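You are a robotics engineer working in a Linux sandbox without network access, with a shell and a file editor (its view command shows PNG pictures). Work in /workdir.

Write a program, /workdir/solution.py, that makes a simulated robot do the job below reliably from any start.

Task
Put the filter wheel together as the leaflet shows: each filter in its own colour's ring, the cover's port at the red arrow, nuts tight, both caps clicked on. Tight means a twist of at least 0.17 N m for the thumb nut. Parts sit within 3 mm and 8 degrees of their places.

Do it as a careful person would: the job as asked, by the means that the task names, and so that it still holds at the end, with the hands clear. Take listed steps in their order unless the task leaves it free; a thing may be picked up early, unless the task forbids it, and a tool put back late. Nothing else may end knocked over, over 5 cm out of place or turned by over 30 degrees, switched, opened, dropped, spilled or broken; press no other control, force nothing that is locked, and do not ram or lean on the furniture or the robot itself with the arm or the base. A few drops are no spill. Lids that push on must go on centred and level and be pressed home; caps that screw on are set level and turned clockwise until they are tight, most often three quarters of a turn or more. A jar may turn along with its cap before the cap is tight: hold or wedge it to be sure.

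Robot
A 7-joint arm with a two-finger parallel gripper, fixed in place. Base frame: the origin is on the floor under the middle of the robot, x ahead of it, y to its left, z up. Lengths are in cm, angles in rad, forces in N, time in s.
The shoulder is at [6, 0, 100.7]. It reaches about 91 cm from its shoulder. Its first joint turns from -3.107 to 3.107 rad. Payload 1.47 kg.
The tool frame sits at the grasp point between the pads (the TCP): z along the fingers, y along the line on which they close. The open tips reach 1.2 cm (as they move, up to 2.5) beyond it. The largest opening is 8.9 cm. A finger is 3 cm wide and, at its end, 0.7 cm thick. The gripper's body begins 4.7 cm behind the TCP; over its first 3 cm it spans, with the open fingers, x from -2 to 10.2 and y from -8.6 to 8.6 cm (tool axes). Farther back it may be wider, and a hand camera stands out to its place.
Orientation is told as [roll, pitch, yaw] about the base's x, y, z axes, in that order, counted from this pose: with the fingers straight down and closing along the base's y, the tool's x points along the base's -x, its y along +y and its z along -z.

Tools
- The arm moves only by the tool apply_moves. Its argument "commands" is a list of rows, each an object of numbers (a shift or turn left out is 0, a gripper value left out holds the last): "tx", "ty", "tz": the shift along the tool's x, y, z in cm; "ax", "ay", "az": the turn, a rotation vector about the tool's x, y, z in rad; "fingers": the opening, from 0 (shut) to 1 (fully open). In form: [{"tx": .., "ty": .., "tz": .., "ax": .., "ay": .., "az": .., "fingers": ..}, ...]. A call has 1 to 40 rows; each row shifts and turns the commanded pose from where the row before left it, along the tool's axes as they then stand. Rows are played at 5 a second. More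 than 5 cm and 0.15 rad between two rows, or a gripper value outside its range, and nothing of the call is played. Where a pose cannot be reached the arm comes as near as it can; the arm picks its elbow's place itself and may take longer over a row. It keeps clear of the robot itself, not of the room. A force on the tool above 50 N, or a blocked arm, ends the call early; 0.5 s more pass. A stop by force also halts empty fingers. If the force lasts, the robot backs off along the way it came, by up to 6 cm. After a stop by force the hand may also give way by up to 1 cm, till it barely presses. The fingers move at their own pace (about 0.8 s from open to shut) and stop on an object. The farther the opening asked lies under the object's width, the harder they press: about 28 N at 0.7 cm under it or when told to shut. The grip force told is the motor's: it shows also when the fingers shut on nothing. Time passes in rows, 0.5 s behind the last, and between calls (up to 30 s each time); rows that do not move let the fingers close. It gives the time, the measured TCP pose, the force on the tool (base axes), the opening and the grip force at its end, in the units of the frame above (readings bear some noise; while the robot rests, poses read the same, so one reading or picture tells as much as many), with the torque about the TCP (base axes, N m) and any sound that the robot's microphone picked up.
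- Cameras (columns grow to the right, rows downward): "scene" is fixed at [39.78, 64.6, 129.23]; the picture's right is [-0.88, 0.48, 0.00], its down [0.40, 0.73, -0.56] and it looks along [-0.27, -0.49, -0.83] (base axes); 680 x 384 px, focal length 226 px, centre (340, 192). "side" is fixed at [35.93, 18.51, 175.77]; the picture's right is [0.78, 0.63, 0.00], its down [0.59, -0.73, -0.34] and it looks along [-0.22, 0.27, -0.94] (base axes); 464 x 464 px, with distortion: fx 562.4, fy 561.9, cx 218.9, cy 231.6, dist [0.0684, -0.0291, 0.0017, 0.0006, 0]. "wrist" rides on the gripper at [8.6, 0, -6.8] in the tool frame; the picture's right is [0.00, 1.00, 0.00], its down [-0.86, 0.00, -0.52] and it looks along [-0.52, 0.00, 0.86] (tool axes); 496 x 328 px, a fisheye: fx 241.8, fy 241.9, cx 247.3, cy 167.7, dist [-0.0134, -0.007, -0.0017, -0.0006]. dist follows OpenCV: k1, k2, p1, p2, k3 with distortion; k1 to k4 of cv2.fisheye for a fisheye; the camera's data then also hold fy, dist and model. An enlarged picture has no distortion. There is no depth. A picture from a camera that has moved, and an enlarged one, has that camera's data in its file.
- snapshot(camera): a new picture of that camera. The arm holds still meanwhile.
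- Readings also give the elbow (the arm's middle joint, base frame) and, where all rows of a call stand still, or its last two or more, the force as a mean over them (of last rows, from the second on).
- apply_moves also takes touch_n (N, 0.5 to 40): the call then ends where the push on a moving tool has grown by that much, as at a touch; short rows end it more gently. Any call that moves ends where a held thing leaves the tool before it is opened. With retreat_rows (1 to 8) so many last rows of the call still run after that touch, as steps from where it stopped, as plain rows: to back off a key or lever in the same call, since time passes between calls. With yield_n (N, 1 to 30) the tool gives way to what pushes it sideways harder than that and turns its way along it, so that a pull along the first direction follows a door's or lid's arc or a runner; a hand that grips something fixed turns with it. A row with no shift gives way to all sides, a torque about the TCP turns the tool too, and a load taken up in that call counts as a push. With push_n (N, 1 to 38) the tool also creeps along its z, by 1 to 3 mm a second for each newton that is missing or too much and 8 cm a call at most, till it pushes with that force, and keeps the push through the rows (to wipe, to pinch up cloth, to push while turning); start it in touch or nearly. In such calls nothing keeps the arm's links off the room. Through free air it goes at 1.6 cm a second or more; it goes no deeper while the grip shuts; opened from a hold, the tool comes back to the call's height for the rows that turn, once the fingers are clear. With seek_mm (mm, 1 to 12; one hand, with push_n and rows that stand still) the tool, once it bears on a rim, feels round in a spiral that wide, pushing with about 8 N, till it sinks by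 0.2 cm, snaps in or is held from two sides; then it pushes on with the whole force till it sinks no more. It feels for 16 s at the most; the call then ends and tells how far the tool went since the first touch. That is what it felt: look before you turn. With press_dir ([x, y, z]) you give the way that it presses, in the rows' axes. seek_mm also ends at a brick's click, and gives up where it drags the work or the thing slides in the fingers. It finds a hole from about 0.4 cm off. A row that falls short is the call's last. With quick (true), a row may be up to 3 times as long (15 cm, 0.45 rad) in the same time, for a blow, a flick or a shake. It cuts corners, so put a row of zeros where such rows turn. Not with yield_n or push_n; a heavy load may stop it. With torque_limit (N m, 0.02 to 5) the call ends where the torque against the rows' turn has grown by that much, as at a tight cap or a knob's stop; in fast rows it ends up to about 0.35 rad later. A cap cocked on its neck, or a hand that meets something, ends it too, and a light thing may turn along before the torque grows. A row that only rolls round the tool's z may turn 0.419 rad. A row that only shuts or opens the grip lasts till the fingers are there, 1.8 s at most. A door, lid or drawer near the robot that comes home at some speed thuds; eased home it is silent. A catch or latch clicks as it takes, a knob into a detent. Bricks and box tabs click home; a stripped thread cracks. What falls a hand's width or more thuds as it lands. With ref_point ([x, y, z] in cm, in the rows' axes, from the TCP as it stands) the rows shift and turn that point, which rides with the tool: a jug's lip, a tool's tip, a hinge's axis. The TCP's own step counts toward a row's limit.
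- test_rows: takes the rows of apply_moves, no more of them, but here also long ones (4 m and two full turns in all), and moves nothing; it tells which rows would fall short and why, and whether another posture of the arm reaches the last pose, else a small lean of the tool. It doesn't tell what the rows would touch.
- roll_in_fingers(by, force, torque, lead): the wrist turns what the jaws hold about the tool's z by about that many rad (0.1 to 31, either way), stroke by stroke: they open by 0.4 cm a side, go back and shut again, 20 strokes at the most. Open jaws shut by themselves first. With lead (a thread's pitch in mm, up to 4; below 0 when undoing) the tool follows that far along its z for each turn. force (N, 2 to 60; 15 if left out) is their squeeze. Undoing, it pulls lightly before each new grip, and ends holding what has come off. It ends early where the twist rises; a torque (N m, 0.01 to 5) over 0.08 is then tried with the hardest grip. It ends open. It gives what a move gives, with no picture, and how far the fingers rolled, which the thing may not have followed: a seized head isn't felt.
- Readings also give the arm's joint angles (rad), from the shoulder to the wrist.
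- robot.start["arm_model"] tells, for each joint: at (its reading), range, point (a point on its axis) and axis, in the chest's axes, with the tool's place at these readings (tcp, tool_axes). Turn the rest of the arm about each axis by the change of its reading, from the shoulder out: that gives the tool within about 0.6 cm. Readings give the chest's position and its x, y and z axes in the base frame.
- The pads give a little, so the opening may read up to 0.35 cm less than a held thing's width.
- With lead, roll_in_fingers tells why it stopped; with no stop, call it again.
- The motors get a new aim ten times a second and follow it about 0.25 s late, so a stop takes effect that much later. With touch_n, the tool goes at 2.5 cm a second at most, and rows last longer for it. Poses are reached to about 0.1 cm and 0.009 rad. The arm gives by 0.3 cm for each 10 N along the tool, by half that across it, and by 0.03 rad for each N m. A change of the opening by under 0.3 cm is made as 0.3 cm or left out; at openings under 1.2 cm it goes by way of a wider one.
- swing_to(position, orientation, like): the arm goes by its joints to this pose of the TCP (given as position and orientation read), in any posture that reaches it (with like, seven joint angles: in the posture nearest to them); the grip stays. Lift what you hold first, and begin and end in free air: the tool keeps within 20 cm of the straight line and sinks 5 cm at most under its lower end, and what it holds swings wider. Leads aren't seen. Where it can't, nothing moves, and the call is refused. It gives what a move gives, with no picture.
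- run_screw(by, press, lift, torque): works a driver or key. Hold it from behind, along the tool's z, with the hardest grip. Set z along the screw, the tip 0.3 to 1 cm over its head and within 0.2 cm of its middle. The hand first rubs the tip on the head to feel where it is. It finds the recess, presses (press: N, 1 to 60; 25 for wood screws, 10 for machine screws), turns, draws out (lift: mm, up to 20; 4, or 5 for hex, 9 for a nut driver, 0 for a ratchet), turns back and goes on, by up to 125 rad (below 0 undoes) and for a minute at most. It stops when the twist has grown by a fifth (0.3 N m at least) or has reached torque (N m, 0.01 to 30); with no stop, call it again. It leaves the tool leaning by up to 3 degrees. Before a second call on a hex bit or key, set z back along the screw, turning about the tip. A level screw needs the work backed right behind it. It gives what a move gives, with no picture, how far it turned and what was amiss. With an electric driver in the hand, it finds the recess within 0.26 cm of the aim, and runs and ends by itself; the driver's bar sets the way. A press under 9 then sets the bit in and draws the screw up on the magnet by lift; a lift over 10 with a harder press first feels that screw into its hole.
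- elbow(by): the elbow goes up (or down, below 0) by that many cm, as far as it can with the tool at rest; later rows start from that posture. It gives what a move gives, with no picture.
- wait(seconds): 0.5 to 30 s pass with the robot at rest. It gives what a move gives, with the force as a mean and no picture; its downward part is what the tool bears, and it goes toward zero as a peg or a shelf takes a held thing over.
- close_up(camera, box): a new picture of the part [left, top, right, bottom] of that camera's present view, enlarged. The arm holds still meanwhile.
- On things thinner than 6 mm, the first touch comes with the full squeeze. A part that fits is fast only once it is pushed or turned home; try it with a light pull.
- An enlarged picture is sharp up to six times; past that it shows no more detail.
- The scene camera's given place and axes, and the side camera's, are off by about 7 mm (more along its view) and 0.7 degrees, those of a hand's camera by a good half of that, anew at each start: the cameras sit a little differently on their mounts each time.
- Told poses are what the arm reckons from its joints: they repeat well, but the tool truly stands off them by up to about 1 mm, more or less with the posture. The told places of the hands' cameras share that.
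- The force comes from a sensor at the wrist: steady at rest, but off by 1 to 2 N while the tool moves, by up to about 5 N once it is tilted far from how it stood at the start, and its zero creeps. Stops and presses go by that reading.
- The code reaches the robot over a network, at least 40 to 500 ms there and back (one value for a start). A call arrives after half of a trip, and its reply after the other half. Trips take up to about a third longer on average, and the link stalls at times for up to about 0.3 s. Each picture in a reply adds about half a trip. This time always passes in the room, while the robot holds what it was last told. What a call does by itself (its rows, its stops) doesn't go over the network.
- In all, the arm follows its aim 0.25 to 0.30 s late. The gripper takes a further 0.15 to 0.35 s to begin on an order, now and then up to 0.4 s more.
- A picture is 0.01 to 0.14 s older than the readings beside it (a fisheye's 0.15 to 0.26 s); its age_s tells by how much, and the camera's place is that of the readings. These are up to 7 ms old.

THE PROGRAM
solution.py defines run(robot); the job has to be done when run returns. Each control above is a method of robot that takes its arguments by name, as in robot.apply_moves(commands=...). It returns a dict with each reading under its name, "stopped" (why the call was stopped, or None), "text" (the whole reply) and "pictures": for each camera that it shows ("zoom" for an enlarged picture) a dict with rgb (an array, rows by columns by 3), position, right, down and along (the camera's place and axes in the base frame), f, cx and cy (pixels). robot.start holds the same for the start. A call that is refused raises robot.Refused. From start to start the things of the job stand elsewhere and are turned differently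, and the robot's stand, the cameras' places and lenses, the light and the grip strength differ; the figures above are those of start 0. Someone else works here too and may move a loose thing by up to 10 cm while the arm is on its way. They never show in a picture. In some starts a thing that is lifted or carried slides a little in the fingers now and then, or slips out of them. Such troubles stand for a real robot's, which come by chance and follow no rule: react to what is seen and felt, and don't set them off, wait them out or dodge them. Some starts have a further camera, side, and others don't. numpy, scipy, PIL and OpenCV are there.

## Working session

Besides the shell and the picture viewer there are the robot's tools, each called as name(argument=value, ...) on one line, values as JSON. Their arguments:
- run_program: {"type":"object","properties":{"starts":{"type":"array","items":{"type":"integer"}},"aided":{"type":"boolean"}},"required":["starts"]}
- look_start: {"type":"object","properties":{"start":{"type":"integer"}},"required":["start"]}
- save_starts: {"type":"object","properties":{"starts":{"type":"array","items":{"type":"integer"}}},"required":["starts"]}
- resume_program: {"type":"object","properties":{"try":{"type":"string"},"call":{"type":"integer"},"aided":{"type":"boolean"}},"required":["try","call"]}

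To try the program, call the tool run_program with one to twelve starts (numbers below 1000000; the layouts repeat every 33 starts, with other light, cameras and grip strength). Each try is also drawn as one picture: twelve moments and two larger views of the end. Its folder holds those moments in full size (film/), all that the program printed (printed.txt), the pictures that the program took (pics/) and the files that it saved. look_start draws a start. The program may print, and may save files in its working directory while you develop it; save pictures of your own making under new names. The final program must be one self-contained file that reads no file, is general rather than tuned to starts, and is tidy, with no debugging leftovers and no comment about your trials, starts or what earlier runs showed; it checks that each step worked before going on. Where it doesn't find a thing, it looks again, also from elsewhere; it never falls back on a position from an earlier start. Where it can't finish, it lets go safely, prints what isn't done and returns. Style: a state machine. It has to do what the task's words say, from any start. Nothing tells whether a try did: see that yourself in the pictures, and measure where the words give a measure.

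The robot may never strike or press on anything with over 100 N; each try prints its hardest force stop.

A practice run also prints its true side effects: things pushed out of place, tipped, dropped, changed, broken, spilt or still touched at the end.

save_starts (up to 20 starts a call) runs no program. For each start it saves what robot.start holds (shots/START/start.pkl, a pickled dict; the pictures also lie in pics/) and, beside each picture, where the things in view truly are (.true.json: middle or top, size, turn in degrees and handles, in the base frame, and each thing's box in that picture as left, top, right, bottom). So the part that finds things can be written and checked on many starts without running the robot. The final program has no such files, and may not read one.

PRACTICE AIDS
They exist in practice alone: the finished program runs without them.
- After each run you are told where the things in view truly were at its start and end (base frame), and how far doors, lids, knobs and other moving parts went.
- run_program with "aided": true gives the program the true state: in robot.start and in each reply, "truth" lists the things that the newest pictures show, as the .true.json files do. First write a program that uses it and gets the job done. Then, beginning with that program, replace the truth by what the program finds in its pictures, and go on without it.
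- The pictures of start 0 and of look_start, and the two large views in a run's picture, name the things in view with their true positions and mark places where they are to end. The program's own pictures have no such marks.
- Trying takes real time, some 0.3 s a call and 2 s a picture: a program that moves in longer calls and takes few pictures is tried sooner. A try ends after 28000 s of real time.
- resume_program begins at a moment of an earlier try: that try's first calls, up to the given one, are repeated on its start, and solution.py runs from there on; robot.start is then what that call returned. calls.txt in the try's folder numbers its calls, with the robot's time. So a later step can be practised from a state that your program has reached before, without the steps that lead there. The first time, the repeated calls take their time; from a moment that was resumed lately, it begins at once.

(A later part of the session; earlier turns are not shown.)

```bash
cd /workdir; sed -n 1,350p src/60_job.py
```

```text
# ----------------------------------------------------------------------- job

class Step:
    """One part and its seat.

    `seat` is the part's final pose in the frame of `host`. The part meets it `mouth` cm higher, and goes in
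    freely until it is `rest` cm short of it.
    """

    def __init__(self, name, part, host, seat, mouth, rest=0.0):
        self.name, self.part, self.host, self.seat, self.mouth, self.rest = name, part, host, seat, mouth, rest


class State(enum.Enum):
    SURVEY = enum.auto()
    READ_DISC = enum.auto()
    READ_BASE = enum.auto()
    APPROACH = enum.auto()
    GRASP = enum.auto()
    BRING_NEARER = enum.auto()
    TURN_OVER = enum.auto()
    CARRY = enum.auto()
    ALIGN = enum.auto()
    INSERT = enum.auto()
    PRESS = enum.auto()
    TAMP = enum.auto()
    START_NUT = enum.auto()
    TIGHTEN = enum.auto()
    CHECK = enum.auto()
    FINISH_STEP = enum.auto()
    RECOVER = enum.auto()
    SEARCH = enum.auto()
    REVIEW = enum.auto()
    RETIRE = enum.auto()
    DONE = enum.auto()


def yellowness(colours):
    return tint(colours) @ [0.5, 0.87]


class Job:
    """The state machine. Each state is the method of its name, which returns the next state or raises Trouble."""

    ATTEMPTS = 12  # setbacks in one step before giving up
    TOUCH = 5.0  # N
    UPRIGHT_REACH = 69.5  # from the shoulder, with the fingers straight down
    LEAST_LEAN, MOST_LEAN = -0.3, 1.26  # at which the camera and the wrist still clear the bench
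    GIVE = 0.015  # cm for each N across the tool
    NUT_PITCH = 0.1
    NUT_TWISTS = (0.25, 0.215, 0.185)  # N m; the lower ones are for a grip that slips at the higher

    def __init__(self, robot):
        self.robot, self.arm, self.bench = robot, Arm(robot), Bench()
        self.camera = Camera(self.arm)
        self.scout = Scout(self.arm, self.camera, self.bench)
        self.state, self.ring_colours = State.SURVEY, None
        self.all_steps = self.steps = None  # the latter holds those that are still to do
        self.take = None  # the tool's pose for the grip, in the part's frame
        self.hold = None  # the held part's pose in the tool's frame
        self.place_yaw, self.after_grasp = 0.0, State.CARRY
        self.setbacks = self.misses = 0
        self.tamped = self.assembly_in_doubt = False

    def run(self):
        while self.state is not State.DONE:
            try:
                self.state = getattr(self, self.state.name.lower())()
            except (Trouble, self.robot.Refused, ValueError) as trouble:
                print(f"{self.step.name if self.steps else 'looking round'}: {trouble}")
                self.assembly_in_doubt |= State.CARRY.value <= self.state.value <= State.CHECK.value
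                self.state = State.DONE if self.state is State.RETIRE else self.set_back(State.RECOVER)
        left = ["all of it"] if self.steps is None else [step.name for step in self.steps]
        print("Not done: " + ", ".join(left) if left else "The filter wheel is put together.")

    def set_back(self, state):
        self.setbacks += 1
        return state if self.setbacks < self.ATTEMPTS else State.RETIRE

    @property
    def step(self):
        return self.steps[0]

    @property
    def part(self):
        return self.step.part

    @property
    def kind(self):
        return self.part.kind

    @property
    def seat(self):
        return upright(self.step.host.pose(self.step.seat.p), self.step.host.pose.yaw + self.step.seat.yaw)

    # ---- getting to know the kit

    def survey(self):
        arm = self.arm
        self.scout.take_posture()
        for yaw in (0.0, 1.0, -1.0):
            arm.go(hand_down(arm.aim.p, hand_yaw(arm.aim) + yaw), opening=4.4)
            if calibrate_on_fingers(self.camera.close(arm.tool(finger_edges(arm.opening).points)), arm.opening):
                break
        if not self.scout.survey():
            print("Not found: " + ", ".join(kind.name for kind in KIT if self.bench.lacks(kind)))
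            return State.RETIRE
        return State.READ_DISC

    def visit(self, part, height, yaws=(0.0, 1.0, -1.0)):
        """Stands over a part and confirms it there, seeking it first if it has moved."""
        for _ in range(3):
            self.scout.hover(part.pose.p, height, yaws)
            if self.scout.confirm(part):
                return
            if not self.scout.seek(part):
                break
        raise Trouble(f"the {part.kind.name} is not to be found")

    def circle(self, part):
        """Turns the hand over the disc or the cover; gives the views that show it, and its pose in each."""
        self.visit(part, 0.0)
        middle, views, poses = hand_yaw(self.arm.aim), [], []
        starts = [part.pose.shifted([x, y, 0]) for x, y in itertools.product((-0.7, -0.35, 0, 0.35, 0.7), repeat=2)]
        for yaw in (-1.7, 0.0, 1.7):
            self.scout.travel(hand_down(self.arm.within(part.pose.p, 64.0), middle + yaw))
            view = self.camera.close(part.pose(part.kind.outline)).behind(self.bench.obstacles(part))
            result = best_fit([view], part.kind.shape, starts, (1, 1, 1, 0.02, 0.02, 0.1), reaches=(0.35, 0.2, 0.1))
            if result.support > 0.6:
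                views.append(view)
                poses.append(result.pose)
        if len(views) < 2:
            raise Trouble(f"the {part.kind.name} is not where it was")
        return views, poses

    def read_disc(self):
        """Views of the disc from three sides calibrate the camera and show the pin hole and the rings' colours."""
        disc = self.bench.the(DISC)
        views, poses = self.circle(disc)
        result = calibrate_on_part(views, DISC.shape, poses)
        if result.support < 0.7:
            raise Trouble("the views of the disc do not agree")
        self.bench.height = result.pose.p[2]
        disc.pose = self.turn_to_pin_hole(views, upright(result.pose.p, result.pose.yaw))
        for part in self.bench.parts:
            part.pose = part.pose.at_height(self.bench.height)
        paint = 1.73 * heading(np.linspace(0, 2 * np.pi, 40)) + DISC_TOP * UP
        self.ring_colours = [own_tint(np.concatenate([view.colours(disc.pose(paint + centre)) for view in views]))
                             for centre in RING_RADIUS * heading(RING_ANGLES)]
        return State.READ_BASE

    @staticmethod
    def turn_to_pin_hole(views, pose):
        """Of the six poses that fit the disc's rings, the one that fits the brass ring too."""
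        brass = 0.38 * heading(np.linspace(0, 2 * np.pi, 24)) + [PIN_RADIUS, 0, DISC_TOP]
        views = [view.behind([(Shape(DISC.shape.solids[1]), pose)]) for view in views]
        poses = [pose @ upright((0, 0, 0), angle) for angle in SIXTHS]
        scores = [np.mean([yellowness(view.colours(pose(brass))).sum() / 24 for view in views]) for pose in poses]
        if max(scores) < np.median(scores) + 0.1:
            raise Trouble("the disc's brass ring does not show")
        return poses[int(np.argmax(scores))]

    def read_base(self):
        """Finds the red arrow, which tells the base's front from its back, and the drive pin."""
        base = self.bench.the(BASE)
        arrows = [[(x, side * y, BASE_TOP) for x in (-0.15, 0, 0.15) for y in (7.5, 7.3, 7.1)] for side in (-1, 1)]
        pins = PIN_RADIUS * heading(SIXTHS) + (PLATE_TOP + np.linspace(0.2, 1.0, 5))[:, None, None] * UP
        arrow_scores = pin_scores = 0
        for yaw in (0.8, -0.8):
            self.visit(base, 19.0, (yaw, -yaw, 0.0))
            view = self.camera.close(base.pose(BASE.outline))
            arrow_scores += np.array([tint(view.colours(base.pose(arrow)))[:, 0].sum() for arrow in arrows])
            view = self.camera.close(base.pose(1.5 * DUST_CAP.outline + PLATE_TOP * UP))
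            pin_scores += yellowness(view.sample(view.pixels(base.pose(pins)))).mean(0)
        if pin_scores.max() < np.median(pin_scores) + 0.15 or abs(arrow_scores[0] - arrow_scores[1]) < 0.5:
            raise Trouble("the base's drive pin or red arrow does not show")
        pin = SIXTHS[pin_scores.argmax()]
        if arrow_scores[1] > arrow_scores[0]:
            base.pose, pin = base.pose @ upright((0, 0, 0), np.pi), pin + np.pi
        self.all_steps = self.lay_down_steps(pin)
        self.steps, self.setbacks = list(self.all_steps), 0
        return State.APPROACH

    def lay_down_steps(self, pin):
        """The steps in the leaflet's order, with the drive pin at that angle on the base."""
        bench, filters = self.bench, self.bench.all(FILTER)
        base, disc, cover = bench.the(BASE), bench.the(DISC), bench.the(COVER)
        _, order = linear_sum_assignment([[np.linalg.norm(part.colour - ring) for part in filters]
                                          for ring in self.ring_colours])
        steps = [Step("disc onto the shaft", disc, base, upright(PLATE_TOP * UP, pin), SHAFT_TOP - PLATE_TOP),
                 Step("shaft cap", bench.the(SHAFT_CAP), disc, Pose(HUB_TOP * UP), 0.94, 0.24)]
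        for number, (index, angle) in enumerate(zip(order, RING_ANGLES), 1):
            pocket = Pose(RING_RADIUS * heading(angle) + POCKET_FLOOR * UP)
            steps.append(Step(f"filter {number}", filters[index], disc, pocket, 0.52, 0.05))
        steps.append(Step("cover", cover, base, Pose(BASE_TOP * UP), 2.1))
        for number, (nut, x) in enumerate(zip(bench.all(NUT), (POST_X, -POST_X)), 1):
            steps.append(Step(f"thumb nut {number}", nut, base, Pose((x, 0, BASE_TOP + COVER_TOP)), 0.9, 0.66))
        steps.append(Step("dust cap", bench.the(DUST_CAP), cover, Pose(PORT + (PORT_TOP - 0.94) * UP), 0.94, 0.14))
        return steps

    # ---- fetching a part

    def gripping(self, pose, yaw, lean=0.0):
        """The tool's pose that grips the part standing at `pose`; a leaning hand uses its fingers' lower corner."""
        kind, yaw = self.kind, yaw - pose.yaw
        if not lean:
            return pose @ hand_down(kind.grip + tip_depth(kind.width) * UP, yaw)
        grip = 0.2 * UP if kind.is_round else kind.grip
        return pose @ hand_down(grip + 0.5 * np.sin(lean) * UP, yaw, lean) @ Pose((1.0, 0, -tip_depth(kind.width)))

    def gripping_tipped(self, yaw, lean):
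        """The grip on a tipped part, at the fingers' rear edge; it leans back only so far that the pads still hold."""
        kind, pose, tips = self.kind, self.part.pose, tip_depth(self.kind.width)
        middle, outline = pose(kind.middle), pose(kind.outline)
        grip = hand_down(middle, yaw, lean) @ Pose((1.4 - ((outline - middle) @ heading(yaw)).max(), 0, 0.6 - tips))
        grip = grip.raised(max(0, outline[:, 2].min() + 0.15 - grip(hand_outline(kind.width))[:, 2].min()))
        on_pads = np.mean(grip.inv(pose(kind.core))[:, 2] < tips - 0.3)
        return grip if on_pads > 0.4 or lean >= 0 else self.gripping_tipped(yaw, lean + 0.05)

    def awkwardness(self, grips, opening):
        """For each of the tool's poses at one place, how close it comes to other things or to the wrist's limit."""
        outline, middle = hand_outline(opening), self.arm.roll_free_yaw(grips[0].p)
        points = np.array([grip.raised(0.6)(outline) for grip in grips])
        room = np.minimum(self.bench.clearance(points, self.part), points[..., 2] - self.bench.height).min(1)
        rolls = np.abs([wrap(hand_yaw(grip) - middle) for grip in grips])
        return 12 * np.maximum(0.7 - room, 0) ** 2 + np.maximum(rolls - 1.3, 0) ** 2

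    def upright_grips(self):
        """Ways to take the part and to seat it, the best first: the grip, and the hand's yaw at the seat."""
        kind, pose, seat = self.kind, self.part.pose, self.seat
        turns = np.radians(np.arange(0, 360, 10))
        take_yaws, place_yaws = pose.yaw + turns, seat.yaw + turns
        grips = [self.gripping(pose, yaw) for yaw in take_yaws]
        take = self.awkwardness(grips, kind.width + 1.2)
        place = self.awkwardness([self.gripping(seat, yaw) for yaw in place_yaws], kind.width + 0.7)
        if kind is NUT:
            place = 2 * wrap(place_yaws - self.arm.roll_free_yaw(seat.p) - 2.0) ** 2  # leaves room to start the nut
        if kind is COVER:
            take = take + 12 * np.sin(turns) ** 2  # jaws that close towards its middle keep it level
        costs = take[:, None] + place + 0.05 * np.abs(wrap(take_yaws[:, None] - place_yaws))
        if not kind.is_round:
            costs = costs + 1e3 * (1 - np.eye(len(turns)))
        for _ in range(5):
            i, j = np.unravel_index(costs.argmin(), costs.shape)
            yield grips[i], place_yaws[j]
            near_take, near_place = (np.abs(wrap(turns - turns[k])) < 0.5 for k in (i, j))
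            costs = costs + 3 * near_take[:, None] + 3 * near_place

    def leaning_grips(self):
        """Ways to take a far part with the hand leaning outwards, the least lean first."""
        pose, turns = self.part.pose, np.radians(np.arange(-40, 41, 10))
        for lean in (0.2, 0.35, 0.5, 0.65, 0.8):
            grips = [self.gripping(pose, yaw, lean) for yaw in self.arm.bearing(pose.p) - np.pi + turns]
            yield grips[np.argmin(self.awkwardness(grips, self.kind.width + 1.2) + 2 * turns ** 2)], None

    def righting(self, hold):
        """The hand's lean at which a part held that way comes nearest to upright, and the tilt that is left."""
        level, ends = np.arctan2(hold.R[0, 2], -hold.R[2, 2]), 2 if self.kind is FILTER else 1
        leans = np.clip([level - np.pi, level, level + np.pi], self.LEAST_LEAN, self.MOST_LEAN)
        tilts = np.abs(wrap(ends * (leans - level))) / ends
        return leans[tilts.argmin()], tilts.min()

    def righting_grips(self):
        """Ways to take a tipped part, best with its top towards the camera: laying the hand over then raises that."""
        pose = self.part.pose
        turns = np.radians(np.arange(0, 360, 15 if np.sin(pose.tilt) < 0.14 else 180))
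        yaws = np.arctan2(-pose.R[1, 2], -pose.R[0, 2]) + turns
        grips = [self.gripping_tipped(yaw, lean) for lean in (self.LEAST_LEAN, 0.0, 0.3, 0.6) for yaw in yaws]
        costs = self.awkwardness(grips, self.kind.width + 1.2)
        costs += [4 * self.righting(grip.inv @ pose)[1] for grip in grips]
        return [(grips[index], None) for index in np.argsort(costs)[:16:1 + len(turns) // 12]]

    def plan(self):
        """Chooses a grip from which the arm can go on to the seat, or else stand the part up or bring it nearer."""
        arm, route, pose = self.arm, self.scout.route, self.part.pose
        grips, self.after_grasp = self.upright_grips, State.CARRY
        if arm.reach(pose(self.kind.grip)) > self.UPRIGHT_REACH:
            grips, self.after_grasp = self.leaning_grips, State.BRING_NEARER
        if self.bench.askew(self.part):
            grips, self.after_grasp = self.righting_grips if self.kind.is_round else grips, State.TURN_OVER
        for attempt in range(2):
            for grip, self.place_yaw in grips():
                onward = [grip.shifted(1.5 * heading(arm.bearing(grip.p)))]
                if self.after_grasp is State.CARRY:
                    goal = self.gripping(self.seat, self.place_yaw)
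                    onward = [*route(goal, (grip.inv @ pose)(self.kind.outline), grip), goal]
                if arm.can_reach(*route(grip), grip, *onward):
                    self.take = pose.inv @ grip
                    return grip
            if not attempt:
                self.scout.take_posture()
        self.part.there = False
        raise Trouble("no way to reach both the part and its seat")

    def approach(self):
        part = self.part
        may_hide_it = not part.kind.is_round and (not part.there or self.bench.askew(part))
        if part.mounted or self.assembly_in_doubt and not may_hide_it:
            return State.REVIEW
        if not part.there:
            return State.SEARCH
        self.scout.travel(self.plan(), opening=self.kind.width + 1.2)
        if not self.scout.confirm(part):
            raise Trouble("the part is not where it was")
        return State.GRASP

    def holding(self):
        return self.arm.reading["grasp_force"] > 5 and -0.35 < self.arm.opening - self.kind.width < 0.25

    def check_hold(self):
        if not self.holding():
            self.hold, self.part.pose = None, self.part.pose.shifted((self.arm.tool.p - self.part.pose.p) * [1, 1, 0])
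            raise Trouble("the part has slipped out of the fingers")

    def grasp(self):
        """Lowers the fingers round the part, looks once more, shuts them, and lifts it a little."""
        arm, part = self.arm, self.part
        grip, out = part.pose @ self.take, UP if self.kind.is_round else part.pose.R[:, 2]
        arm.go(grip.level_with(arm.aim, out), grip.shifted(0.7 * out), touch_n=self.TOUCH, step=0.5)
        if not self.scout.confirm(part, near=True):
            raise Trouble("the part is not where it was")
        grip = part.pose @ self.take
        arm.move(grip.level_with(arm.aim, out), grip, touch_n=self.TOUCH, step=0.2, still=3)
        if arm.tool.p[2] > grip.p[2] + 0.3:
            raise Trouble("the fingers met something on the way down")
        arm.set_fingers(self.kind.width - 1.0)
        if not self.holding():
            raise Trouble("the fingers did not close on the part")
        self.hold = arm.tool.inv @ part.pose
        self.hold.p[1] -= self.hold(self.kind.grip)[1]
        part.there, self.misses, self.tamped = False, 0, False
        if not self.lift(1.0) and np.linalg.norm(self.seat.inv(part.pose.p)[:2]) < 0.4:
            return self.leave_on_seat()
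        return self.after_grasp

    def lift(self, by):
        """Lifts the held part gently; False if something holds it down."""
        lifted = self.arm.move(self.arm.aim.raised(by), touch_n=self.TOUCH + 2, step=0.25)
        self.check_hold()
        return lifted

    def leave_on_seat(self):
        """Lets go of a part that is fast on its seat already."""
        self.let_go(self.seat.raised(self.lift_of_part()))
        return State.TIGHTEN if self.kind is NUT else State.TAMP if self.kind.is_round else State.CHECK

    def let_go(self, pose, gap=0.7):
        self.arm.set_fingers(self.kind.width + gap)
        self.bench.move(self.part, pose)
        self.hold = None
```

```bash
cd /workdir; sed -n 351,670p src/60_job.py
```

```text
    def free_spots(self, lean):
        """The tool's poses that set the held part on the bench, the nearest free ones within easy reach first."""
        arm, bench, middle = self.arm, self.bench, self.hold(self.kind.middle)
        outline = np.r_[hand_outline(self.kind.width + 1.2), self.hold(self.kind.outline)]
        wrist_hangs_low = lean is None and self.after_grasp is State.BRING_NEARER
        bulk = np.r_[outline, Box((-13, -5, -30), (0, 5, -19)).outline()] if wrist_hangs_low else outline
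        here, goals, costs = arm.aim(middle), [], []
        for place in np.concatenate([np.linspace(here, spot, 9)[1:] for spot in bench.spots] + [[here]]):
            sideways = [hand_down(place, arm.bearing(place) + side, lean or 0.0) for side in (-np.pi / 2, np.pi / 2)]
            hemmed_in = self.part.tipped * max(0, 12 - bench.clearance(np.r_[place[:2], bench.height + 6]))
            for hand in [Pose(place, arm.aim.R)] if lean is None else sideways:
                goal = hand @ Pose(-middle)
                goals.append(goal.raised(bench.height - goal(outline)[:, 2].min()))
                cramped = max(0, 2.0 - bench.clearance(goals[-1](bulk)).min())
                far = arm.reach(goal(self.hold(self.kind.grip))) - self.UPRIGHT_REACH + (3 if lean is None else 11)
                effort = np.linalg.norm((place - here)[:2]) + 2 * np.linalg.norm(hand.R - arm.aim.R)
                costs.append(effort + 3 * hemmed_in + 30 * (cramped + max(0, far)))
        return [goals[index] for index in np.argsort(costs)]

    def set_down(self, route, lean=None):
        """Sets the held part on a free spot, with the hand as it is or laid over to one side by `lean`."""
        arm, load = self.arm, self.hold(self.kind.outline)
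        for goal in self.free_spots(lean)[:60:4]:
            way = route(goal, load)
            if arm.can_reach(*way, goal):
                break
        else:
            raise Trouble("no free spot can be reached")
        arrived = arm.move(*way, step=2.0)
        self.check_hold()
        if not arrived:
            raise Trouble("the way to a free spot was cut short")
        arm.move(goal.at_height(arm.aim.p[2]), goal.raised(-1.2), touch_n=self.TOUCH - 1, step=0.3)
        self.check_hold()
        pose, stands = goal @ self.hold, not self.part.tipped
        self.let_go(upright(pose.p, pose.yaw).at_height(self.bench.height), gap=2.0)
        self.part.there = stands

    def bring_nearer(self):
        self.set_down(self.scout.low_route)
        return self.set_back(State.APPROACH)

    def turn_over(self):
        """Sets a part that lay askew down on the bench, turned towards upright by a quarter turn at the most."""
        if not self.kind.is_round:  # a post or the shaft may stand inside it
            lowest = (self.arm.aim @ self.hold)(self.kind.outline)[:, 2].min()
            if not self.lift(max(0.3, self.bench.height + STUD_TOP + 0.5 - lowest)):
                raise Trouble("the part is caught on something")
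        self.set_down(self.scout.low_route, self.righting(self.hold)[0])
        return self.set_back(State.RECOVER)

    def carry(self):
        route = self.scout.low_route(self.seating(self.step.mouth + 2.5), self.hold(self.kind.outline))
        arrived = self.arm.move(*route, step=2.1, still=3)
        self.check_hold()
        if not arrived:
            raise Trouble("the way to the seat was cut short")
        self.arm.mind_elbow()
        return State.ALIGN

    # ---- seating it

    def seating(self, lift):
        """The tool's pose that holds the part upright, `lift` cm above its seat."""
        seat = self.seat
        if self.kind.is_round:
            seat = upright(seat.p, (hand_down(seat.p, self.place_yaw) @ self.hold).yaw)
        return seat.raised(lift) @ self.hold.inv

    def lift_of_part(self):
        """How far the held part is above its final place."""
        return self.seat.inv((self.arm.tool @ self.hold).p)[2]

    def measure_hold(self, view):
        """Finds how the part sits in the fingers, where it may have slid or turned."""
        kind, tool, free = self.kind, view.tool, not self.kind.is_round
        slack = (0.03, 0.02, 0.08, 0.004, 0.004, 0.01 * free)
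        result = fit([view], kind.shape, tool @ self.hold, slack, (0.12, 0.08, 0.05), frame=tool.R)
        if result.support < 0.85:
            middle = Pose(self.hold(kind.grip))
            slides = itertools.product(0.3 * np.arange(-2, 3), 0.3 * np.arange(-2, 4), (-0.1, 0, 0.1) if free else (0,))
            starts = [tool @ middle @ Pose((x, 0, z), turn(yaw * UP)) @ middle.inv @ self.hold for x, z, yaw in slides]
            slack = (0.3, 0.03 + 0.4 * free, 0.3, 0.004 + 0.02 * free, 0.05, 0.05 * free)
            slid = best_fit([view], kind.shape, starts, slack, reaches=(0.25, 0.15, 0.08, 0.05), frame=tool.R)
            result = slid if slid.support > result.support + 0.08 else result
        if result.support < 0.55:
            raise Trouble("it cannot be seen how the part sits in the fingers")
        self.hold = tool.inv @ result.pose

    def measure_seat(self, view):
        """Corrects the place of the assembly by what shows of it round the seat."""
        view = view.behind([(self.kind.shape, view.tool @ self.hold)])
        mark = {NUT: self.bench.the(COVER), COVER: self.bench.the(DISC)}.get(self.kind, self.step.host)
        slack = (0.2, 0.2, 0.06, 0, 0, 0.03 if mark.kind is DISC else 0.002)
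        result = self.scout.fit_part(view, mark, [mark.pose], slack, reaches=(0.25, 0.15, 0.08, 0.05))
        if result.count <= 30:
            return
        if result.support < 0.45:
            raise Trouble("the seat is not where it was")
        off = result.pose.p - mark.pose.p
        if self.kind is NUT:  # the cover has play on the studs, so only a larger miss tells of them
            off = unit(off) * max(0, np.linalg.norm(off) - 0.25)
        self.bench.shift_assembly(off)
        mark.pose = Pose(mark.pose.p, result.pose.R)

    def align(self):
        """Looks at the part and its seat together, and again from nearer, bringing the one straight above the other."""
        for lift, within in ((self.step.mouth + 1.2, 0.16), (self.step.mouth + 0.3, 0.05)):
            around = self.seat(self.kind.outline * [1.2, 1.2, 0] + 1.5 * unit(self.kind.outline * [1, 1, 0]))
            view = self.camera.close(np.r_[(self.arm.tool @ self.hold)(self.kind.outline), around])
            self.measure_hold(view)
            self.measure_seat(view)
            goal = self.seating(lift)
            above = goal.at_height(max(goal.p[2], self.arm.aim.p[2]))
            try:
                self.arm.go(above, goal, within=within, touch_n=self.TOUCH, step=0.5)
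            finally:
                self.check_hold()
        return State.INSERT

    def insert(self):
        arm, step, rest = self.arm, self.step, self.step.rest
        if self.kind is FILTER:
            rest = max(rest, step.mouth - (self.hold.p[2] - tip_depth(arm.opening)))  # the fingertips meet the disc
            if rest > step.mouth - 0.15:
                raise Trouble("the filter sits too high in the fingers")
        deep_enough = rest + min(0.22 if self.kind.is_round else 0.4, 0.6 * (step.mouth - rest))
        for push in (self.TOUCH + 3 * (not self.kind.is_round), self.TOUCH + 3):  # a chamfer may brake it once
            arm.move(self.seating(rest - 0.35), touch_n=push, step=0.15)
            if self.kind is NUT or not self.holding() or self.lift_of_part() <= deep_enough:
                break
        if self.misses and self.holding() and (self.kind is NUT or self.lift_of_part() > deep_enough):
            arm.note(self.robot.apply_moves(commands=[{"tz": 0.0}] * 5, push_n=8, seek_mm=3))
        self.check_hold()
        if self.kind is NUT and self.lift_of_part() < step.mouth + 0.3:
            return State.START_NUT
        if self.lift_of_part() > deep_enough + 0.05 * self.misses:
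            return self.try_again("the part does not go in")
        if self.kind in (SHAFT_CAP, DUST_CAP):
            return State.PRESS
        self.let_go(self.seat)
        return State.CHECK

    def try_again(self, reason):
        self.misses += 1
        if not self.lift(max(0.3, self.step.mouth + 2.5 - self.lift_of_part())):
            return self.leave_on_seat()
        self.arm.go(self.arm.aim)
        if self.misses > 2:
            raise Trouble(reason)
        return State.ALIGN

    def press(self):
        """Pushes a cap home while holding it, and listens for its click."""
        self.arm.move(self.arm.aim.raised(-1.0), touch_n=15, step=0.12)
        clicked = any(sound in str(self.arm.reading.get("heard")) for sound in ("snap", "click"))
        self.let_go(self.seat)
        return State.CHECK if clicked else State.TAMP

    def tamp(self):
        """Presses a part home from above, with the shut fingertips."""
        arm = self.arm
        top = hand_down(self.seat.p + (self.kind.height + tip_depth(0.0)) * UP, self.place_yaw)
        above = max(arm.aim.p[2], top.p[2] + 2.0)
        arm.go(arm.aim.at_height(above), top.at_height(above), top.raised(2.0), step=1.0)
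        arm.set_fingers(0.0)
        arm.move(top.raised(-1.3), touch_n=8 if self.kind is FILTER else 28, step=0.15)
        arm.go(top.raised(1.0), step=1.0)
        arm.set_fingers(self.kind.width + 0.7)
        self.tamped = True
        return State.CHECK

    def start_nut(self):
        """Turns the nut onto its stud without letting go, and makes sure by a light pull that it has caught."""
        arm, ease = self.arm, -0.06 * UP
        for _ in range(3):
            start = arm.aim.shifted(ease)
            axis = Pose((start @ self.hold).p)
            arm.move(*(axis @ upright(-angle / (2 * np.pi) * self.NUT_PITCH * UP, -angle) @ axis.inv @ start
                       for angle in np.arange(0, 1.41, 0.139)), still=3)
            ease = arm.force * [1, 1, 0] * self.GIVE
        arm.move(arm.aim.shifted(ease))
        if arm.move(arm.aim.raised(1.0), touch_n=4 + float(np.clip(arm.force[2], 0, 4)), step=0.08):
            return self.try_again("the nut does not catch its thread")
        self.check_hold()
        self.step.seat.p[:2] = self.step.host.pose.inv((arm.tool @ self.hold).p)[:2]  # the nut shows where the stud is
        return self.leave_on_seat()

    def tighten(self):
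        """Rolls the nut down until the twist rises twice running."""
        arm, twists, stops = self.arm, list(self.NUT_TWISTS), 0
        for _ in range(10):
            back = max(0, arm.joints[6] - 1.5)  # leaves the last joint room to turn on
            arm.go(hand_down(arm.aim.p, hand_yaw(arm.aim) + back))
            arm.mind_elbow()
            pose = self.find_on_seat(0.02)
            lift = self.seat.inv(pose.p)[2]
            if stops == 2:
                if lift > 0.3:
                    raise Trouble("the nut jams on its way down")
                return State.FINISH_STEP
            grip = self.gripping(upright(pose.p), hand_yaw(arm.aim))
            arm.go(grip.at_height(max(grip.p[2], arm.aim.p[2])), grip, within=0.07, step=1.0)
            by = np.clip(2 * np.pi * lift / self.NUT_PITCH + 5, 7, 31)
            arm.note(self.robot.roll_in_fingers(by=float(by), force=15, torque=twists[0], lead=10 * self.NUT_PITCH))
            stops = stops + 1 if "twist" in str(arm.reading["stopped"]) else 0
            if not stops and lift < 0.14 and len(twists) > 1:
                twists.pop(0)
        raise Trouble("the nut does not get tight")

    def find_on_seat(self, lean):
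        """Looks for the part on or above its seat, if need be from other sides too, and gives its pose."""
        seat, kind, mouth = self.seat, self.kind, self.step.mouth
        for look in range(3):
            if look:
                self.scout.hover(seat.p, 0.0, (0.8 * (-1) ** look, 0.0))
            view = self.camera.close(np.r_[seat(kind.outline), seat.raised(mouth)(kind.outline)])
            for spread, play, enough in (((0.0,), 0.06, 0.8), ((-0.25, 0.0, 0.25), 0.15, 0.6)):
                shifts = itertools.product(spread, spread, np.arange(0, mouth + 0.1, 0.25))
                starts = [seat.shifted(shift) for shift in shifts]
                slack = (play, play, 0.3, lean, lean, 0 if kind.is_round else 0.05)
                result = self.scout.fit_part(view, self.part, starts, slack, reaches=(0.2, 0.12, 0.08, 0.05))
                if result.support > enough:
                    self.bench.move(self.part, result.pose)
                    return result.pose
        self.part.pose, self.part.there = seat, False
        raise Trouble("the part is not on its seat")

    def check(self):
        """Lifts the hand off the part and sees whether that sits in its place."""
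        self.arm.go(self.arm.aim.at_height(self.gripping(self.seat, 0.0).p[2] + 3.0), step=1.0)
        off = self.seat.inv @ self.find_on_seat(0.04)
        may_tamp = self.kind.is_round and not self.tamped
        if may_tamp and (off.p[2] > 0.18 or off.tilt > 0.06):
            return State.TAMP
        turned = not self.kind.is_round and abs(off.yaw) > 0.08
        if np.linalg.norm(off.p[:2]) > 0.25 or off.p[2] > 0.3 or off.tilt > 0.1 or turned:
            raise Trouble("the part does not sit right")
        return State.FINISH_STEP

    def finish_step(self):
        self.part.pose = upright(self.part.pose.p, self.part.pose.yaw).at_height(self.seat.p[2])
        self.part.mounted, self.setbacks = True, 0
        self.steps.pop(0)
        return State.APPROACH if self.steps else State.RETIRE

    # ---- troubles and the end

    def clear_hand(self):
        """Puts back what the hand holds, and lifts it above all the parts."""
        if self.hold is not None and self.holding():
            if self.lift(1.5):
                self.set_down(self.scout.route)
            else:
                self.let_go(self.arm.tool @ self.hold)
        self.hold = None
        if self.steps and (self.arm.opening < self.kind.width or self.arm.reading["grasp_force"] > 5):
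            self.arm.set_fingers(min(max(self.arm.opening, self.kind.width) + 1.0, Arm.FULL_OPENING))
        self.arm.mind_elbow()
        if self.bench.height is not None:
            self.arm.go(self.arm.aim.at_height(max(self.arm.aim.p[2], self.scout.cruise_height())), step=2.0)

    def recover(self):
        self.clear_hand()
        return State.SURVEY if self.steps is None else State.APPROACH

    def search(self):
        """Finds the part again; the disc or the cover is then measured from three sides, since it may lean."""
        part = self.part
        if not self.scout.seek(part):
            raise Trouble("the part is not to be found")
        if not part.kind.is_round:
            try:
                views, poses = self.circle(part)
                pose = fit(views, part.kind.shape, poses[1], [1] * 3 + [0.05] * 3, (0.15, 0.1, 0.07, 0.05)).pose
                pose = pose if pose.tilt > 0.03 else upright(pose.p, pose.yaw)
                part.pose = self.turn_to_pin_hole(views, pose) if part.kind is DISC else pose
            except Trouble:
                part.there = False
                raise
        return State.APPROACH

    def review(self):
        """After a mishap, makes sure of the base's place, and of each filter again if the cover is to go on next."""
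        base, scout = self.bench.the(BASE), self.scout
        if self.part.mounted:
            scout.hover(self.seat.p, 0.0, (0.0, 1.0, -1.0))
            self.arm.set_fingers(self.kind.width + 0.7)
            self.part.mounted, self.tamped, self.place_yaw = False, False, hand_yaw(self.arm.aim)
            return State.CHECK
        scout.hover(base.pose.p, 19.0, (0.0, 1.0, -1.0))
        if not scout.confirm(base):
            scout.seek(base)
        base.there, self.assembly_in_doubt = True, False  # if it is not made out, something lies on it
        if self.kind is COVER:
            self.steps[:0] = [step for step in self.all_steps if step.part.kind is FILTER]
        return State.APPROACH

    def retire(self):
        """Leaves the hand empty and well above the bench."""
        arm = self.arm
        try:
            self.clear_hand()
        except Trouble:
            if self.hold is not None:
                arm.move(arm.aim.at_height(self.bench.height), touch_n=self.TOUCH, step=0.3)
                self.let_go(arm.tool @ self.hold)
            self.clear_hand()
        arm.go(arm.drawn_in.raised(6.0))
        return State.DONE


def run(robot):
    Job(robot).run()
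```

```bash
cd /workdir; cat w/tail.py w/prov.py w/plan028.py w/dev.sh w/devp.sh w/ed.py w/e4.py w/rl.py w/tr.py
```

```text
# ======================= DEV HARNESS (not part of the final program) =======================
import pickle, time, os, sys, traceback
np.set_printoptions(precision=2, suppress=True, linewidth=200)
_STD=('time_s','position','orientation','wrist_force','torque','grip_width','grasp_force','joint angles','elbow','chest position','chest axes','mean force','stops so far')
_CONST={n:globals()[n] for n in ('BASE','DISC','COVER','FILTER','SHAFT_CAP','NUT','DUST_CAP','LEAFLET')}
_TR=[None]
def say(*a):
    if _TR[0]: print(*a,file=_TR[0],flush=True)
def _strip(r):
    if isinstance(r,dict) and r.get('pictures'):
        r=dict(r); r['pictures']={k:{**{a:b for a,b in p.items() if a!='rgb'},'shape':p['rgb'].shape} for k,p in r['pictures'].items()}
    return r
class Logged:
    def __init__(s,robot,n=0):
        s._r=robot; s.start=robot.start; s.Refused=robot.Refused; s.n=n; s.f=open('log.pkl','wb'); s.truth=None
        pickle.dump((n,'start',{},_strip(robot.start)),s.f); s.real=0
    def __getattr__(s,name):
        def call(**kw):
            t=time.time()
            try: r=getattr(s._r,name)(**kw)
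            except s.Refused as e:
                say(f'  #{s.n} {name} REFUSED {e}'); pickle.dump((s.n,name,kw,str(e)),s.f); raise
            s.n+=1; pickle.dump((s.n,name,kw,_strip(r)),s.f); s.f.flush(); s.real+=time.time()-t
            if r.get('truth'): s.truth=r['truth']
            o={k:v for k,v in kw.items() if k not in('commands','like','camera')}
            if 'position' in r and name not in('snapshot','close_up'):
                ex=[l[:110] for l in r['text'].split('\n') if l.split(':')[0] not in _STD and not l.startswith('joints allow')]
                say(f"  #{s.n} {name}[{len(kw.get('commands',[]))}] {o if name!='swing_to' and o else ''} t={r['time_s']} p={r['position']} o={r['orientation']} F={r.get('mean force',r['wrist_force'])} w={r['grip_width']}/{r['grasp_force']} j={np.array(r['joint angles'])} {ex or ''} ({time.time()-t:.0f}s)")
            else: say(f"  #{s.n} {name} {o} {r['text'][:160] if name=='test_rows' and 'would fall short' in r else ''} ({time.time()-t:.0f}s)")
            return r
        return call
class _P(pickle.Pickler):
    def persistent_id(s,o):
        if isinstance(o,Logged): return 'robot'
        if isinstance(o,np.ndarray) and o.dtype==np.uint8 and o.ndim==3: return ('img',o.shape)
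        for n,c in _CONST.items():
            if o is c: return n
    def reducer_override(s,o):
        if isinstance(o,type) and globals().get(o.__name__) is o: return (eval,(f"__import__('builtins')._DEV['{o.__name__}']",))
        return NotImplemented
def _load(path,robot):
    import builtins; builtins._DEV=globals()
    class U(pickle.Unpickler):
        def persistent_load(s,n): return robot if n=='robot' else np.zeros(n[1],np.uint8) if isinstance(n,tuple) else _CONST[n]
    return U(open(path,'rb')).load()
def _name(shape):
    return next((n for n,c in _CONST.items() if getattr(c,'shape',c) is shape),'shape')
_depth=[0]; _R=[None]
def draw(v,items,im=None):
    im=v.lens['rgb'].copy() if im is None else im
    for shape,pose in items:
        P=pose(shape.edges(pose.inv(v.camera.p))[:,0])
        if len(P):
            P=P[v.sees(P)]
            for u in v.pixels(P): cv2.circle(im,(int(u[0]*16),int(u[1]*16)),16,(255,0,255),-1,cv2.LINE_AA,4)
    return im
def _traced(f):
    def g(views,shape,*a,**k):
        _depth[0]+=1
        try: r=f(views,shape,*a,**k)
        finally: _depth[0]-=1
        if not _depth[0] and _R[0] is not None:
            who=sys._getframe(1).f_code.co_name
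            if who=='fit_part': who=sys._getframe(2).f_code.co_name
            if who=='<dictcomp>': who='identify'
            if who not in('<listcomp>','<genexpr>','calibrate_on_part','fit_any_way_up') and not(who=='identify' and r.support<.62): say(f"      {who} {_name(shape)} s={r.support:.2f} n={r.count} p={r.pose.p} yaw={np.degrees(r.pose.yaw):.1f} tilt={r.pose.tilt:.3f}")
        return r
    return g
fit=_traced(fit); best_fit=_traced(best_fit)
_faw=fit_any_way_up
def fit_any_way_up(views,kind,middle):
    r=_faw(views,kind,middle); say(f'      any_way[{len(views)}] {kind.name} from {middle} s={r.support:.2f} n={r.count} mid={r.pose(kind.middle)} tilt={r.pose.tilt:.2f}'); return r
def _hook(cls,name):
    f=getattr(cls,name)
    def g(job,*a,**k):
        if sys._getframe(1).f_code.co_name=='run':
            R=job.robot; os.makedirs('states',exist_ok=True)
            with open(f'states/{R.n:04d}_{name}.pkl','wb') as o: _P(o).dump((name,job.__dict__))
            say(f"== {name.upper()} @{R.n} [{job.steps[0].name if job.steps else ''}] real {time.time()-_T0:.0f}s (calls {R.real:.0f}s)"+(f" hold={job.hold.p} {turn_of(job.hold.R@FINGERS_DOWN)}" if getattr(job,'hold',None) is not None else ''))
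            try: return f(job,*a,**k)
            except Trouble as e: say('!! TROUBLE',e); raise
        return f(job,*a,**k)
    setattr(cls,name,g)
for _s in State:
    if hasattr(Job,_s.name.lower()): _hook(Job,_s.name.lower())
_T0=time.time()
def run(robot):
    import glob
    global RESUME
    if isinstance(RESUME,list):
        def gap(c):
            f=open(f'/workdir/runs/{c[0]}/log.pkl','rb')
            while True:
                n,_,_,r=pickle.load(f)
                if n==c[1] and isinstance(r,dict): return np.linalg.norm(np.array(r['position'])-robot.start['position'])+abs(r['time_s']-robot.start['time_s'])/100
        RESUME=min(RESUME,key=gap) if robot.start['time_s']>0 else None
    _TR[0]=open('trace.txt','w'); R=_R[0]=Logged(robot,RESUME[1] if RESUME else 0)
    try:
        if RESUME:
            name,d=_load(sorted(glob.glob(f'/workdir/runs/{RESUME[0]}/states/{RESUME[1]:04d}_{RESUME[2] if len(RESUME)>2 else ""}*'))[0],R)
            job=Job.__new__(Job); job.__dict__.update(d); job.state=State[name.upper()]
        else: job=Job(R)
        job.run()
    except Exception: say(traceback.format_exc()); raise
    finally: say(f'END real {time.time()-_T0:.0f}s calls {R.n}')

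# ---- provoked drops (dev only)
import json, glob
def layout_of(robot):
    T=robot.start.get('truth') or []
    for n in range(33):
        ts=[t for f in glob.glob(f'/workdir/shots/{n}/pics/*.true.json') for t in json.load(open(f))['things']]
        if T and all(any(t['name']==u['name'] and np.allclose(t['centre'],u['centre'],atol=.35) for u in ts) for t in T[:4]): return n
def drop(job,frac):
    arm=job.arm
    route=job.scout.low_route(job.seating(job.step.mouth+2.5),job.hold(job.kind.outline))
    poses=arm.path(route,2.1); poses+=[poses[-1]]*3
    d=np.array([np.linalg.norm((p.p-poses[0].p)[:2]) for p in poses]); k=int(np.argmax(d>=frac*d.max()-1e-6))
    poses=poses[:k+3]
    while len(poses)>40:
        arm.note(job.robot.apply_moves(commands=arm.rows(poses[:21])),poses[:21]); poses=poses[20:]; k-=20
    rows=arm.rows(poses); rows[max(k-2,0)]['fingers']=float((job.kind.width+.6)/8.9)
    say(f'** DROP {job.step.name} frac {frac:.2f} row {k}/{len(rows)}')
    arm.note(job.robot.apply_moves(commands=rows),poses); arm.set_fingers(0.0)
    job.check_hold()
_carry=Job.carry; _finish=Job.finish_step; _lay=Job.lay_down_steps
def _plan(job):
    if not hasattr(job,'dev'):
        job.dev=dict(PLAN.get(layout_of(job.robot),PLAN.get('all',{}))); job.dev['drops']={k:list(v) for k,v in job.dev.get('drops',{}).items()}; say('** PLAN',layout_of(job.robot),job.dev)
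    return job.dev
def lay_down_steps(job,pin):
    keep=_plan(job).get('steps'); steps=_lay(job,pin)
    return [s for s in steps if keep is None or any(s.name.startswith(k) for k in keep)]
def carry(job):
    P=_plan(job); left=P['drops'].get(job.step.name)
    if not left: return Job._carry0(job)
    try: drop(job,left.pop(0))
    except Trouble:
        job.setbacks=0
        if P.get('shoot'):
            job.clear_hand(); place=job.part.pose.p
            for yaw in (0,1.6,-1.6):
                job.scout.hover(np.r_[place[:2],job.bench.height],26.0,(yaw,0.0)); job.camera.wide(); job.camera.close(place+Box((-11,-11,0),(11,11,5)).outline())
            t=[t for t in job.robot.truth if job.kind.name in t['name']]; say('** LANDED',t)
            if not t or t[0]['tilt']>2 or t[0]['foot_top_z'][0]>74.3 or not left: return State.DONE
        raise
    return Job._carry0(job)
Job._carry0=next(c.cell_contents for c in _carry.__closure__ if callable(c.cell_contents))
Job.carry=carry; _hook(Job,'carry'); Job.lay_down_steps=lay_down_steps
D='disc onto the shaft'
PLAN={175%33:dict(steps=['disc']),186%33:dict(steps=['disc']),178%33:dict(steps=['disc','shaft'])}
for n,f in zip((0,1,2,3,4),((.3,.5,.7),(.45,.65,.85),(.6,.8,1),(.8,.9,1),(1,.4,.5))): PLAN[n]=dict(steps=['disc'],drops={D:f},shoot=1)
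for n,f in zip((5,6,7,8),((.35,.55,.7),(.5,.7,.9),(.7,.85,1),(.92,.6,1))): PLAN[n]=dict(steps=['disc','cover'],drops={'cover':f},shoot=1)
#!/bin/sh
# usage: w/dev.sh ["('018_start0',123)"]
cd /workdir; cat src/*.py > main.py; { cat main.py w/tail.py; echo "RESUME=${1:-None}"; } > solution.py; cp solution.py w/devmain.py; python3 -c "import solution"
#!/bin/sh
# usage: w/devp.sh planfile ["resume"]
cd /workdir; cat src/*.py > main.py; { cat main.py w/tail.py w/prov.py $1; echo "RESUME=${2:-None}"; } > solution.py; cp solution.py w/devmain.py; python3 -c "import solution"
def sub(f,a,b,n=1):
    f=[x for x in __import__('glob').glob(f'/workdir/src/{f}*')][0]
    s=open(f).read(); assert s.count(a)==n,(f,a,s.count(a)); open(f,'w').write(s.replace(a,b))
def method(f,name,new):
    """replace a def (method or function) up to the next def/comment/class at the same or lower indent"""
    import re
    f=[x for x in __import__('glob').glob(f'/workdir/src/{f}*')][0]
    L=open(f).read().split('\n'); idx=[i for i,l in enumerate(L) if re.match(rf'\s*def {name}\(',l)]; assert len(idx)==1,(name,idx)
    i=idx[0]; ind=len(L[i])-len(L[i].lstrip()); j=i+1
    while j<len(L) and (not L[j].strip() or len(L[j])-len(L[j].lstrip())>ind): j+=1
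    while not L[j-1].strip(): j-=1
    L[i:j]=new.strip('\n').split('\n') if new.strip() else []
    if not new.strip(): del L[i]
    open(f,'w').write('\n'.join(L))
exec(open('/workdir/w/rl.py').read())
import cl
job=job_at('028_start178',262); cam=job.camera; bench=job.bench
pm=cl.picmap('027_start178')
told=cam.told
def view(n):
    f=pm[n]; p=json.load(open(f[:-4]+'.json')); p['rgb']=cv2.imread(f)[...,::-1].copy()
    c=camera_pose(p); tool=c@told.inv
    return View(p,tool,cam.mount,[(hand_shape(5.4),tool)])
if __name__=='__main__':
  part=bench.the(DUST_CAP); print(part.colour,bench.height)
  for p in bench.parts:
    if p.kind.is_round or p.kind is COVER: p.there=False
  for w,c,vs in ((621,623,(628,631)),(650,651,(654,657)),(686,687,(690,694))):
    spots=list(job.scout.colour_spots(view(w),part)); print(w,np.array(spots))
    v=view(c); mid=min(spots,key=lambda s:np.linalg.norm(v.pixels(s[None])[0]-v.size/2))
    r=fit_any_way_up([v],DUST_CAP,mid); print(c,mid,r.support,r.count,r.pose(DUST_CAP.middle),r.pose.tilt)
    V=[view(k) for k in vs]; r2=fit_any_way_up(V,DUST_CAP,r.pose(DUST_CAP.middle)); print(vs,r2.support,r2.count,r2.pose(DUST_CAP.middle),r2.pose.tilt, tint_of(V,DUST_CAP,r2.pose))
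    if w==621: ims=[]
    ims+=[draw(v,[(DUST_CAP.shape,r.pose)])]+[draw(x,[(DUST_CAP.shape,r2.pose)]) for x in V]
  sheet(ims,3,330)
"""load a dev run: calls, views, states"""
import sys,pickle,glob,os,json; sys.path[:0]=['/workdir','/workdir/w']
import numpy as np, cv2
exec(open('/workdir/main.py').read()); exec(open('/workdir/w/tail.py').read()); RESUME=None
from mont import mont
def calls(run):
    f=open(f'/workdir/runs/{run}/log.pkl','rb'); L={}
    while True:
        try: n,name,kw,r=pickle.load(f)
        except (EOFError,pickle.UnpicklingError): return L
        if not isinstance(r,str): L[n]=(name,kw,r)
import functools
@functools.lru_cache(None)
def picmap(run):
    ns=[n for n,(name,kw,r) in calls(run).items() if name in('snapshot','close_up')]
    fs=sorted((f for f in glob.glob(f'/workdir/runs/{run}/pics/*_[zw]*.png') if int(os.path.basename(f).split('_')[0])>0),key=lambda f:int(os.path.basename(f).split('_')[0]))
    if len(fs)!=len(ns): print('pic count',len(fs),len(ns))
    return dict(zip(ns[::-1],fs[::-1]))
def picfile(run,n): return picmap(run)[n]
def with_rgb(run,n,r):
    if r.get('pictures'):
        r=dict(r); r['pictures']={k:dict(p) for k,p in r['pictures'].items()}
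        for k,p in r['pictures'].items():
            fs=[picfile(run,n)] if n in picmap(run) else glob.glob(f'/workdir/runs/{run}/pics/000_{k}.png')
            p['rgb']=cv2.imread(fs[0])[...,::-1].copy() if fs else np.zeros(p['shape'],np.uint8)
    return r
class Replay:
    class Refused(Exception): pass
    def __init__(s,run,n):
        s.run,s.L,s.n=run,calls(run),n; s.start=with_rgb(run,0,s.L[min(s.L)][2])
    def __getattr__(s,name):
        def call(**kw):
            s.n+=1; was,_,r=s.L[s.n]
            assert was==name,(s.n,was,name)
            return with_rgb(s.run,s.n,r)
        return call
def job_at(run,n,name=''):
    """the job as it was at the last state that began at or before call n"""
    fs=[f for f in glob.glob(f'/workdir/runs/{run}/states/*_{name}*.pkl') if int(os.path.basename(f)[:4])<=n]
    f=max(fs,key=lambda f:(int(os.path.basename(f)[:4]),os.path.getmtime(f)))
    R=Replay(run,int(os.path.basename(f)[:4])); nm,d=_load(f,R)
    job=Job.__new__(Job); job.__dict__.update(d); job.began=nm; return job
def view_at(job,n):
    R=job.robot; name,kw,r=R.L[n]; r=with_rgb(R.run,n,r)
    job.arm.reading=next(R.L[k][2] for k in range(n-1,-1,-1) if k in R.L and 'position' in R.L[k][2] and R.L[k][0] not in('snapshot','close_up','test_rows'))
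    v=job.camera._view(r['pictures']['wrist' if name=='snapshot' else 'zoom']); v.truth=r.get('truth'); return v
def sheet(ims,cols=3,w=420,out='/workdir/w/a.png'):
    ims=[cv2.resize(i,(w,int(w*i.shape[0]/i.shape[1])),interpolation=cv2.INTER_AREA) for i in ims]
    rows=[]
    for k in range(0,len(ims),cols):
        r=ims[k:k+cols]; h=max(i.shape[0] for i in r)
        rows.append(np.hstack([np.pad(i,((0,h-i.shape[0]),(0,0),(0,0))) for i in r]+[np.zeros((h,w,3),np.uint8)]*(cols-len(r))))
    cv2.imwrite(out,np.vstack(rows)[...,::-1])
def pics(run,ns,**k):
    ims=[]
    for n in ns:
        im=cv2.imread(picfile(run,n))[...,::-1].copy()
        cv2.putText(im,str(n),(5,int(im.shape[1]/14)),0,im.shape[1]/450,(255,255,0),2); ims.append(im)
    sheet(ims,**k)
import sys,re
# usage: tr.py run from to [maxlen] [-j]
run,a,b=sys.argv[1],int(sys.argv[2]),int(sys.argv[3]); n=0
for l in open(f'/workdir/runs/{run}/trace.txt'):
    m=re.match(r'  #(\d+)',l)
    if m: n=int(m.group(1))
    if a<=n<=b:
        l=l.rstrip()
        if '-j' not in sys.argv: l=re.sub(r' j=\[[^\]]*\]','',l)
        if 'genexpr' in l or '  fit_any_way_up' in l or 'test_rows {}  (' in l or ('close_up' in l and '-p' not in sys.argv) or 'calibrate_on_part' in l or ('identify' in l and float(re.search(r's=([\d.]+)',l).group(1))<0.68): continue
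        l=re.sub(r'stopped in row (\d+): the force on the tool changed.*',r'TOUCH@\1',l); l=re.sub(r' real .*?\)','',l)
        l=re.sub(r' \(\d+s\)$','',l).replace('apply_moves','mv').replace("'",'').replace(', ',',').replace('  ',' ')
        l=re.sub(r'o=\[-?0.00?\d?,-?0.00?\d?,','o=[',l); l=re.sub(r'\{box:.*?\}','',l)
        print(l[:230])
```

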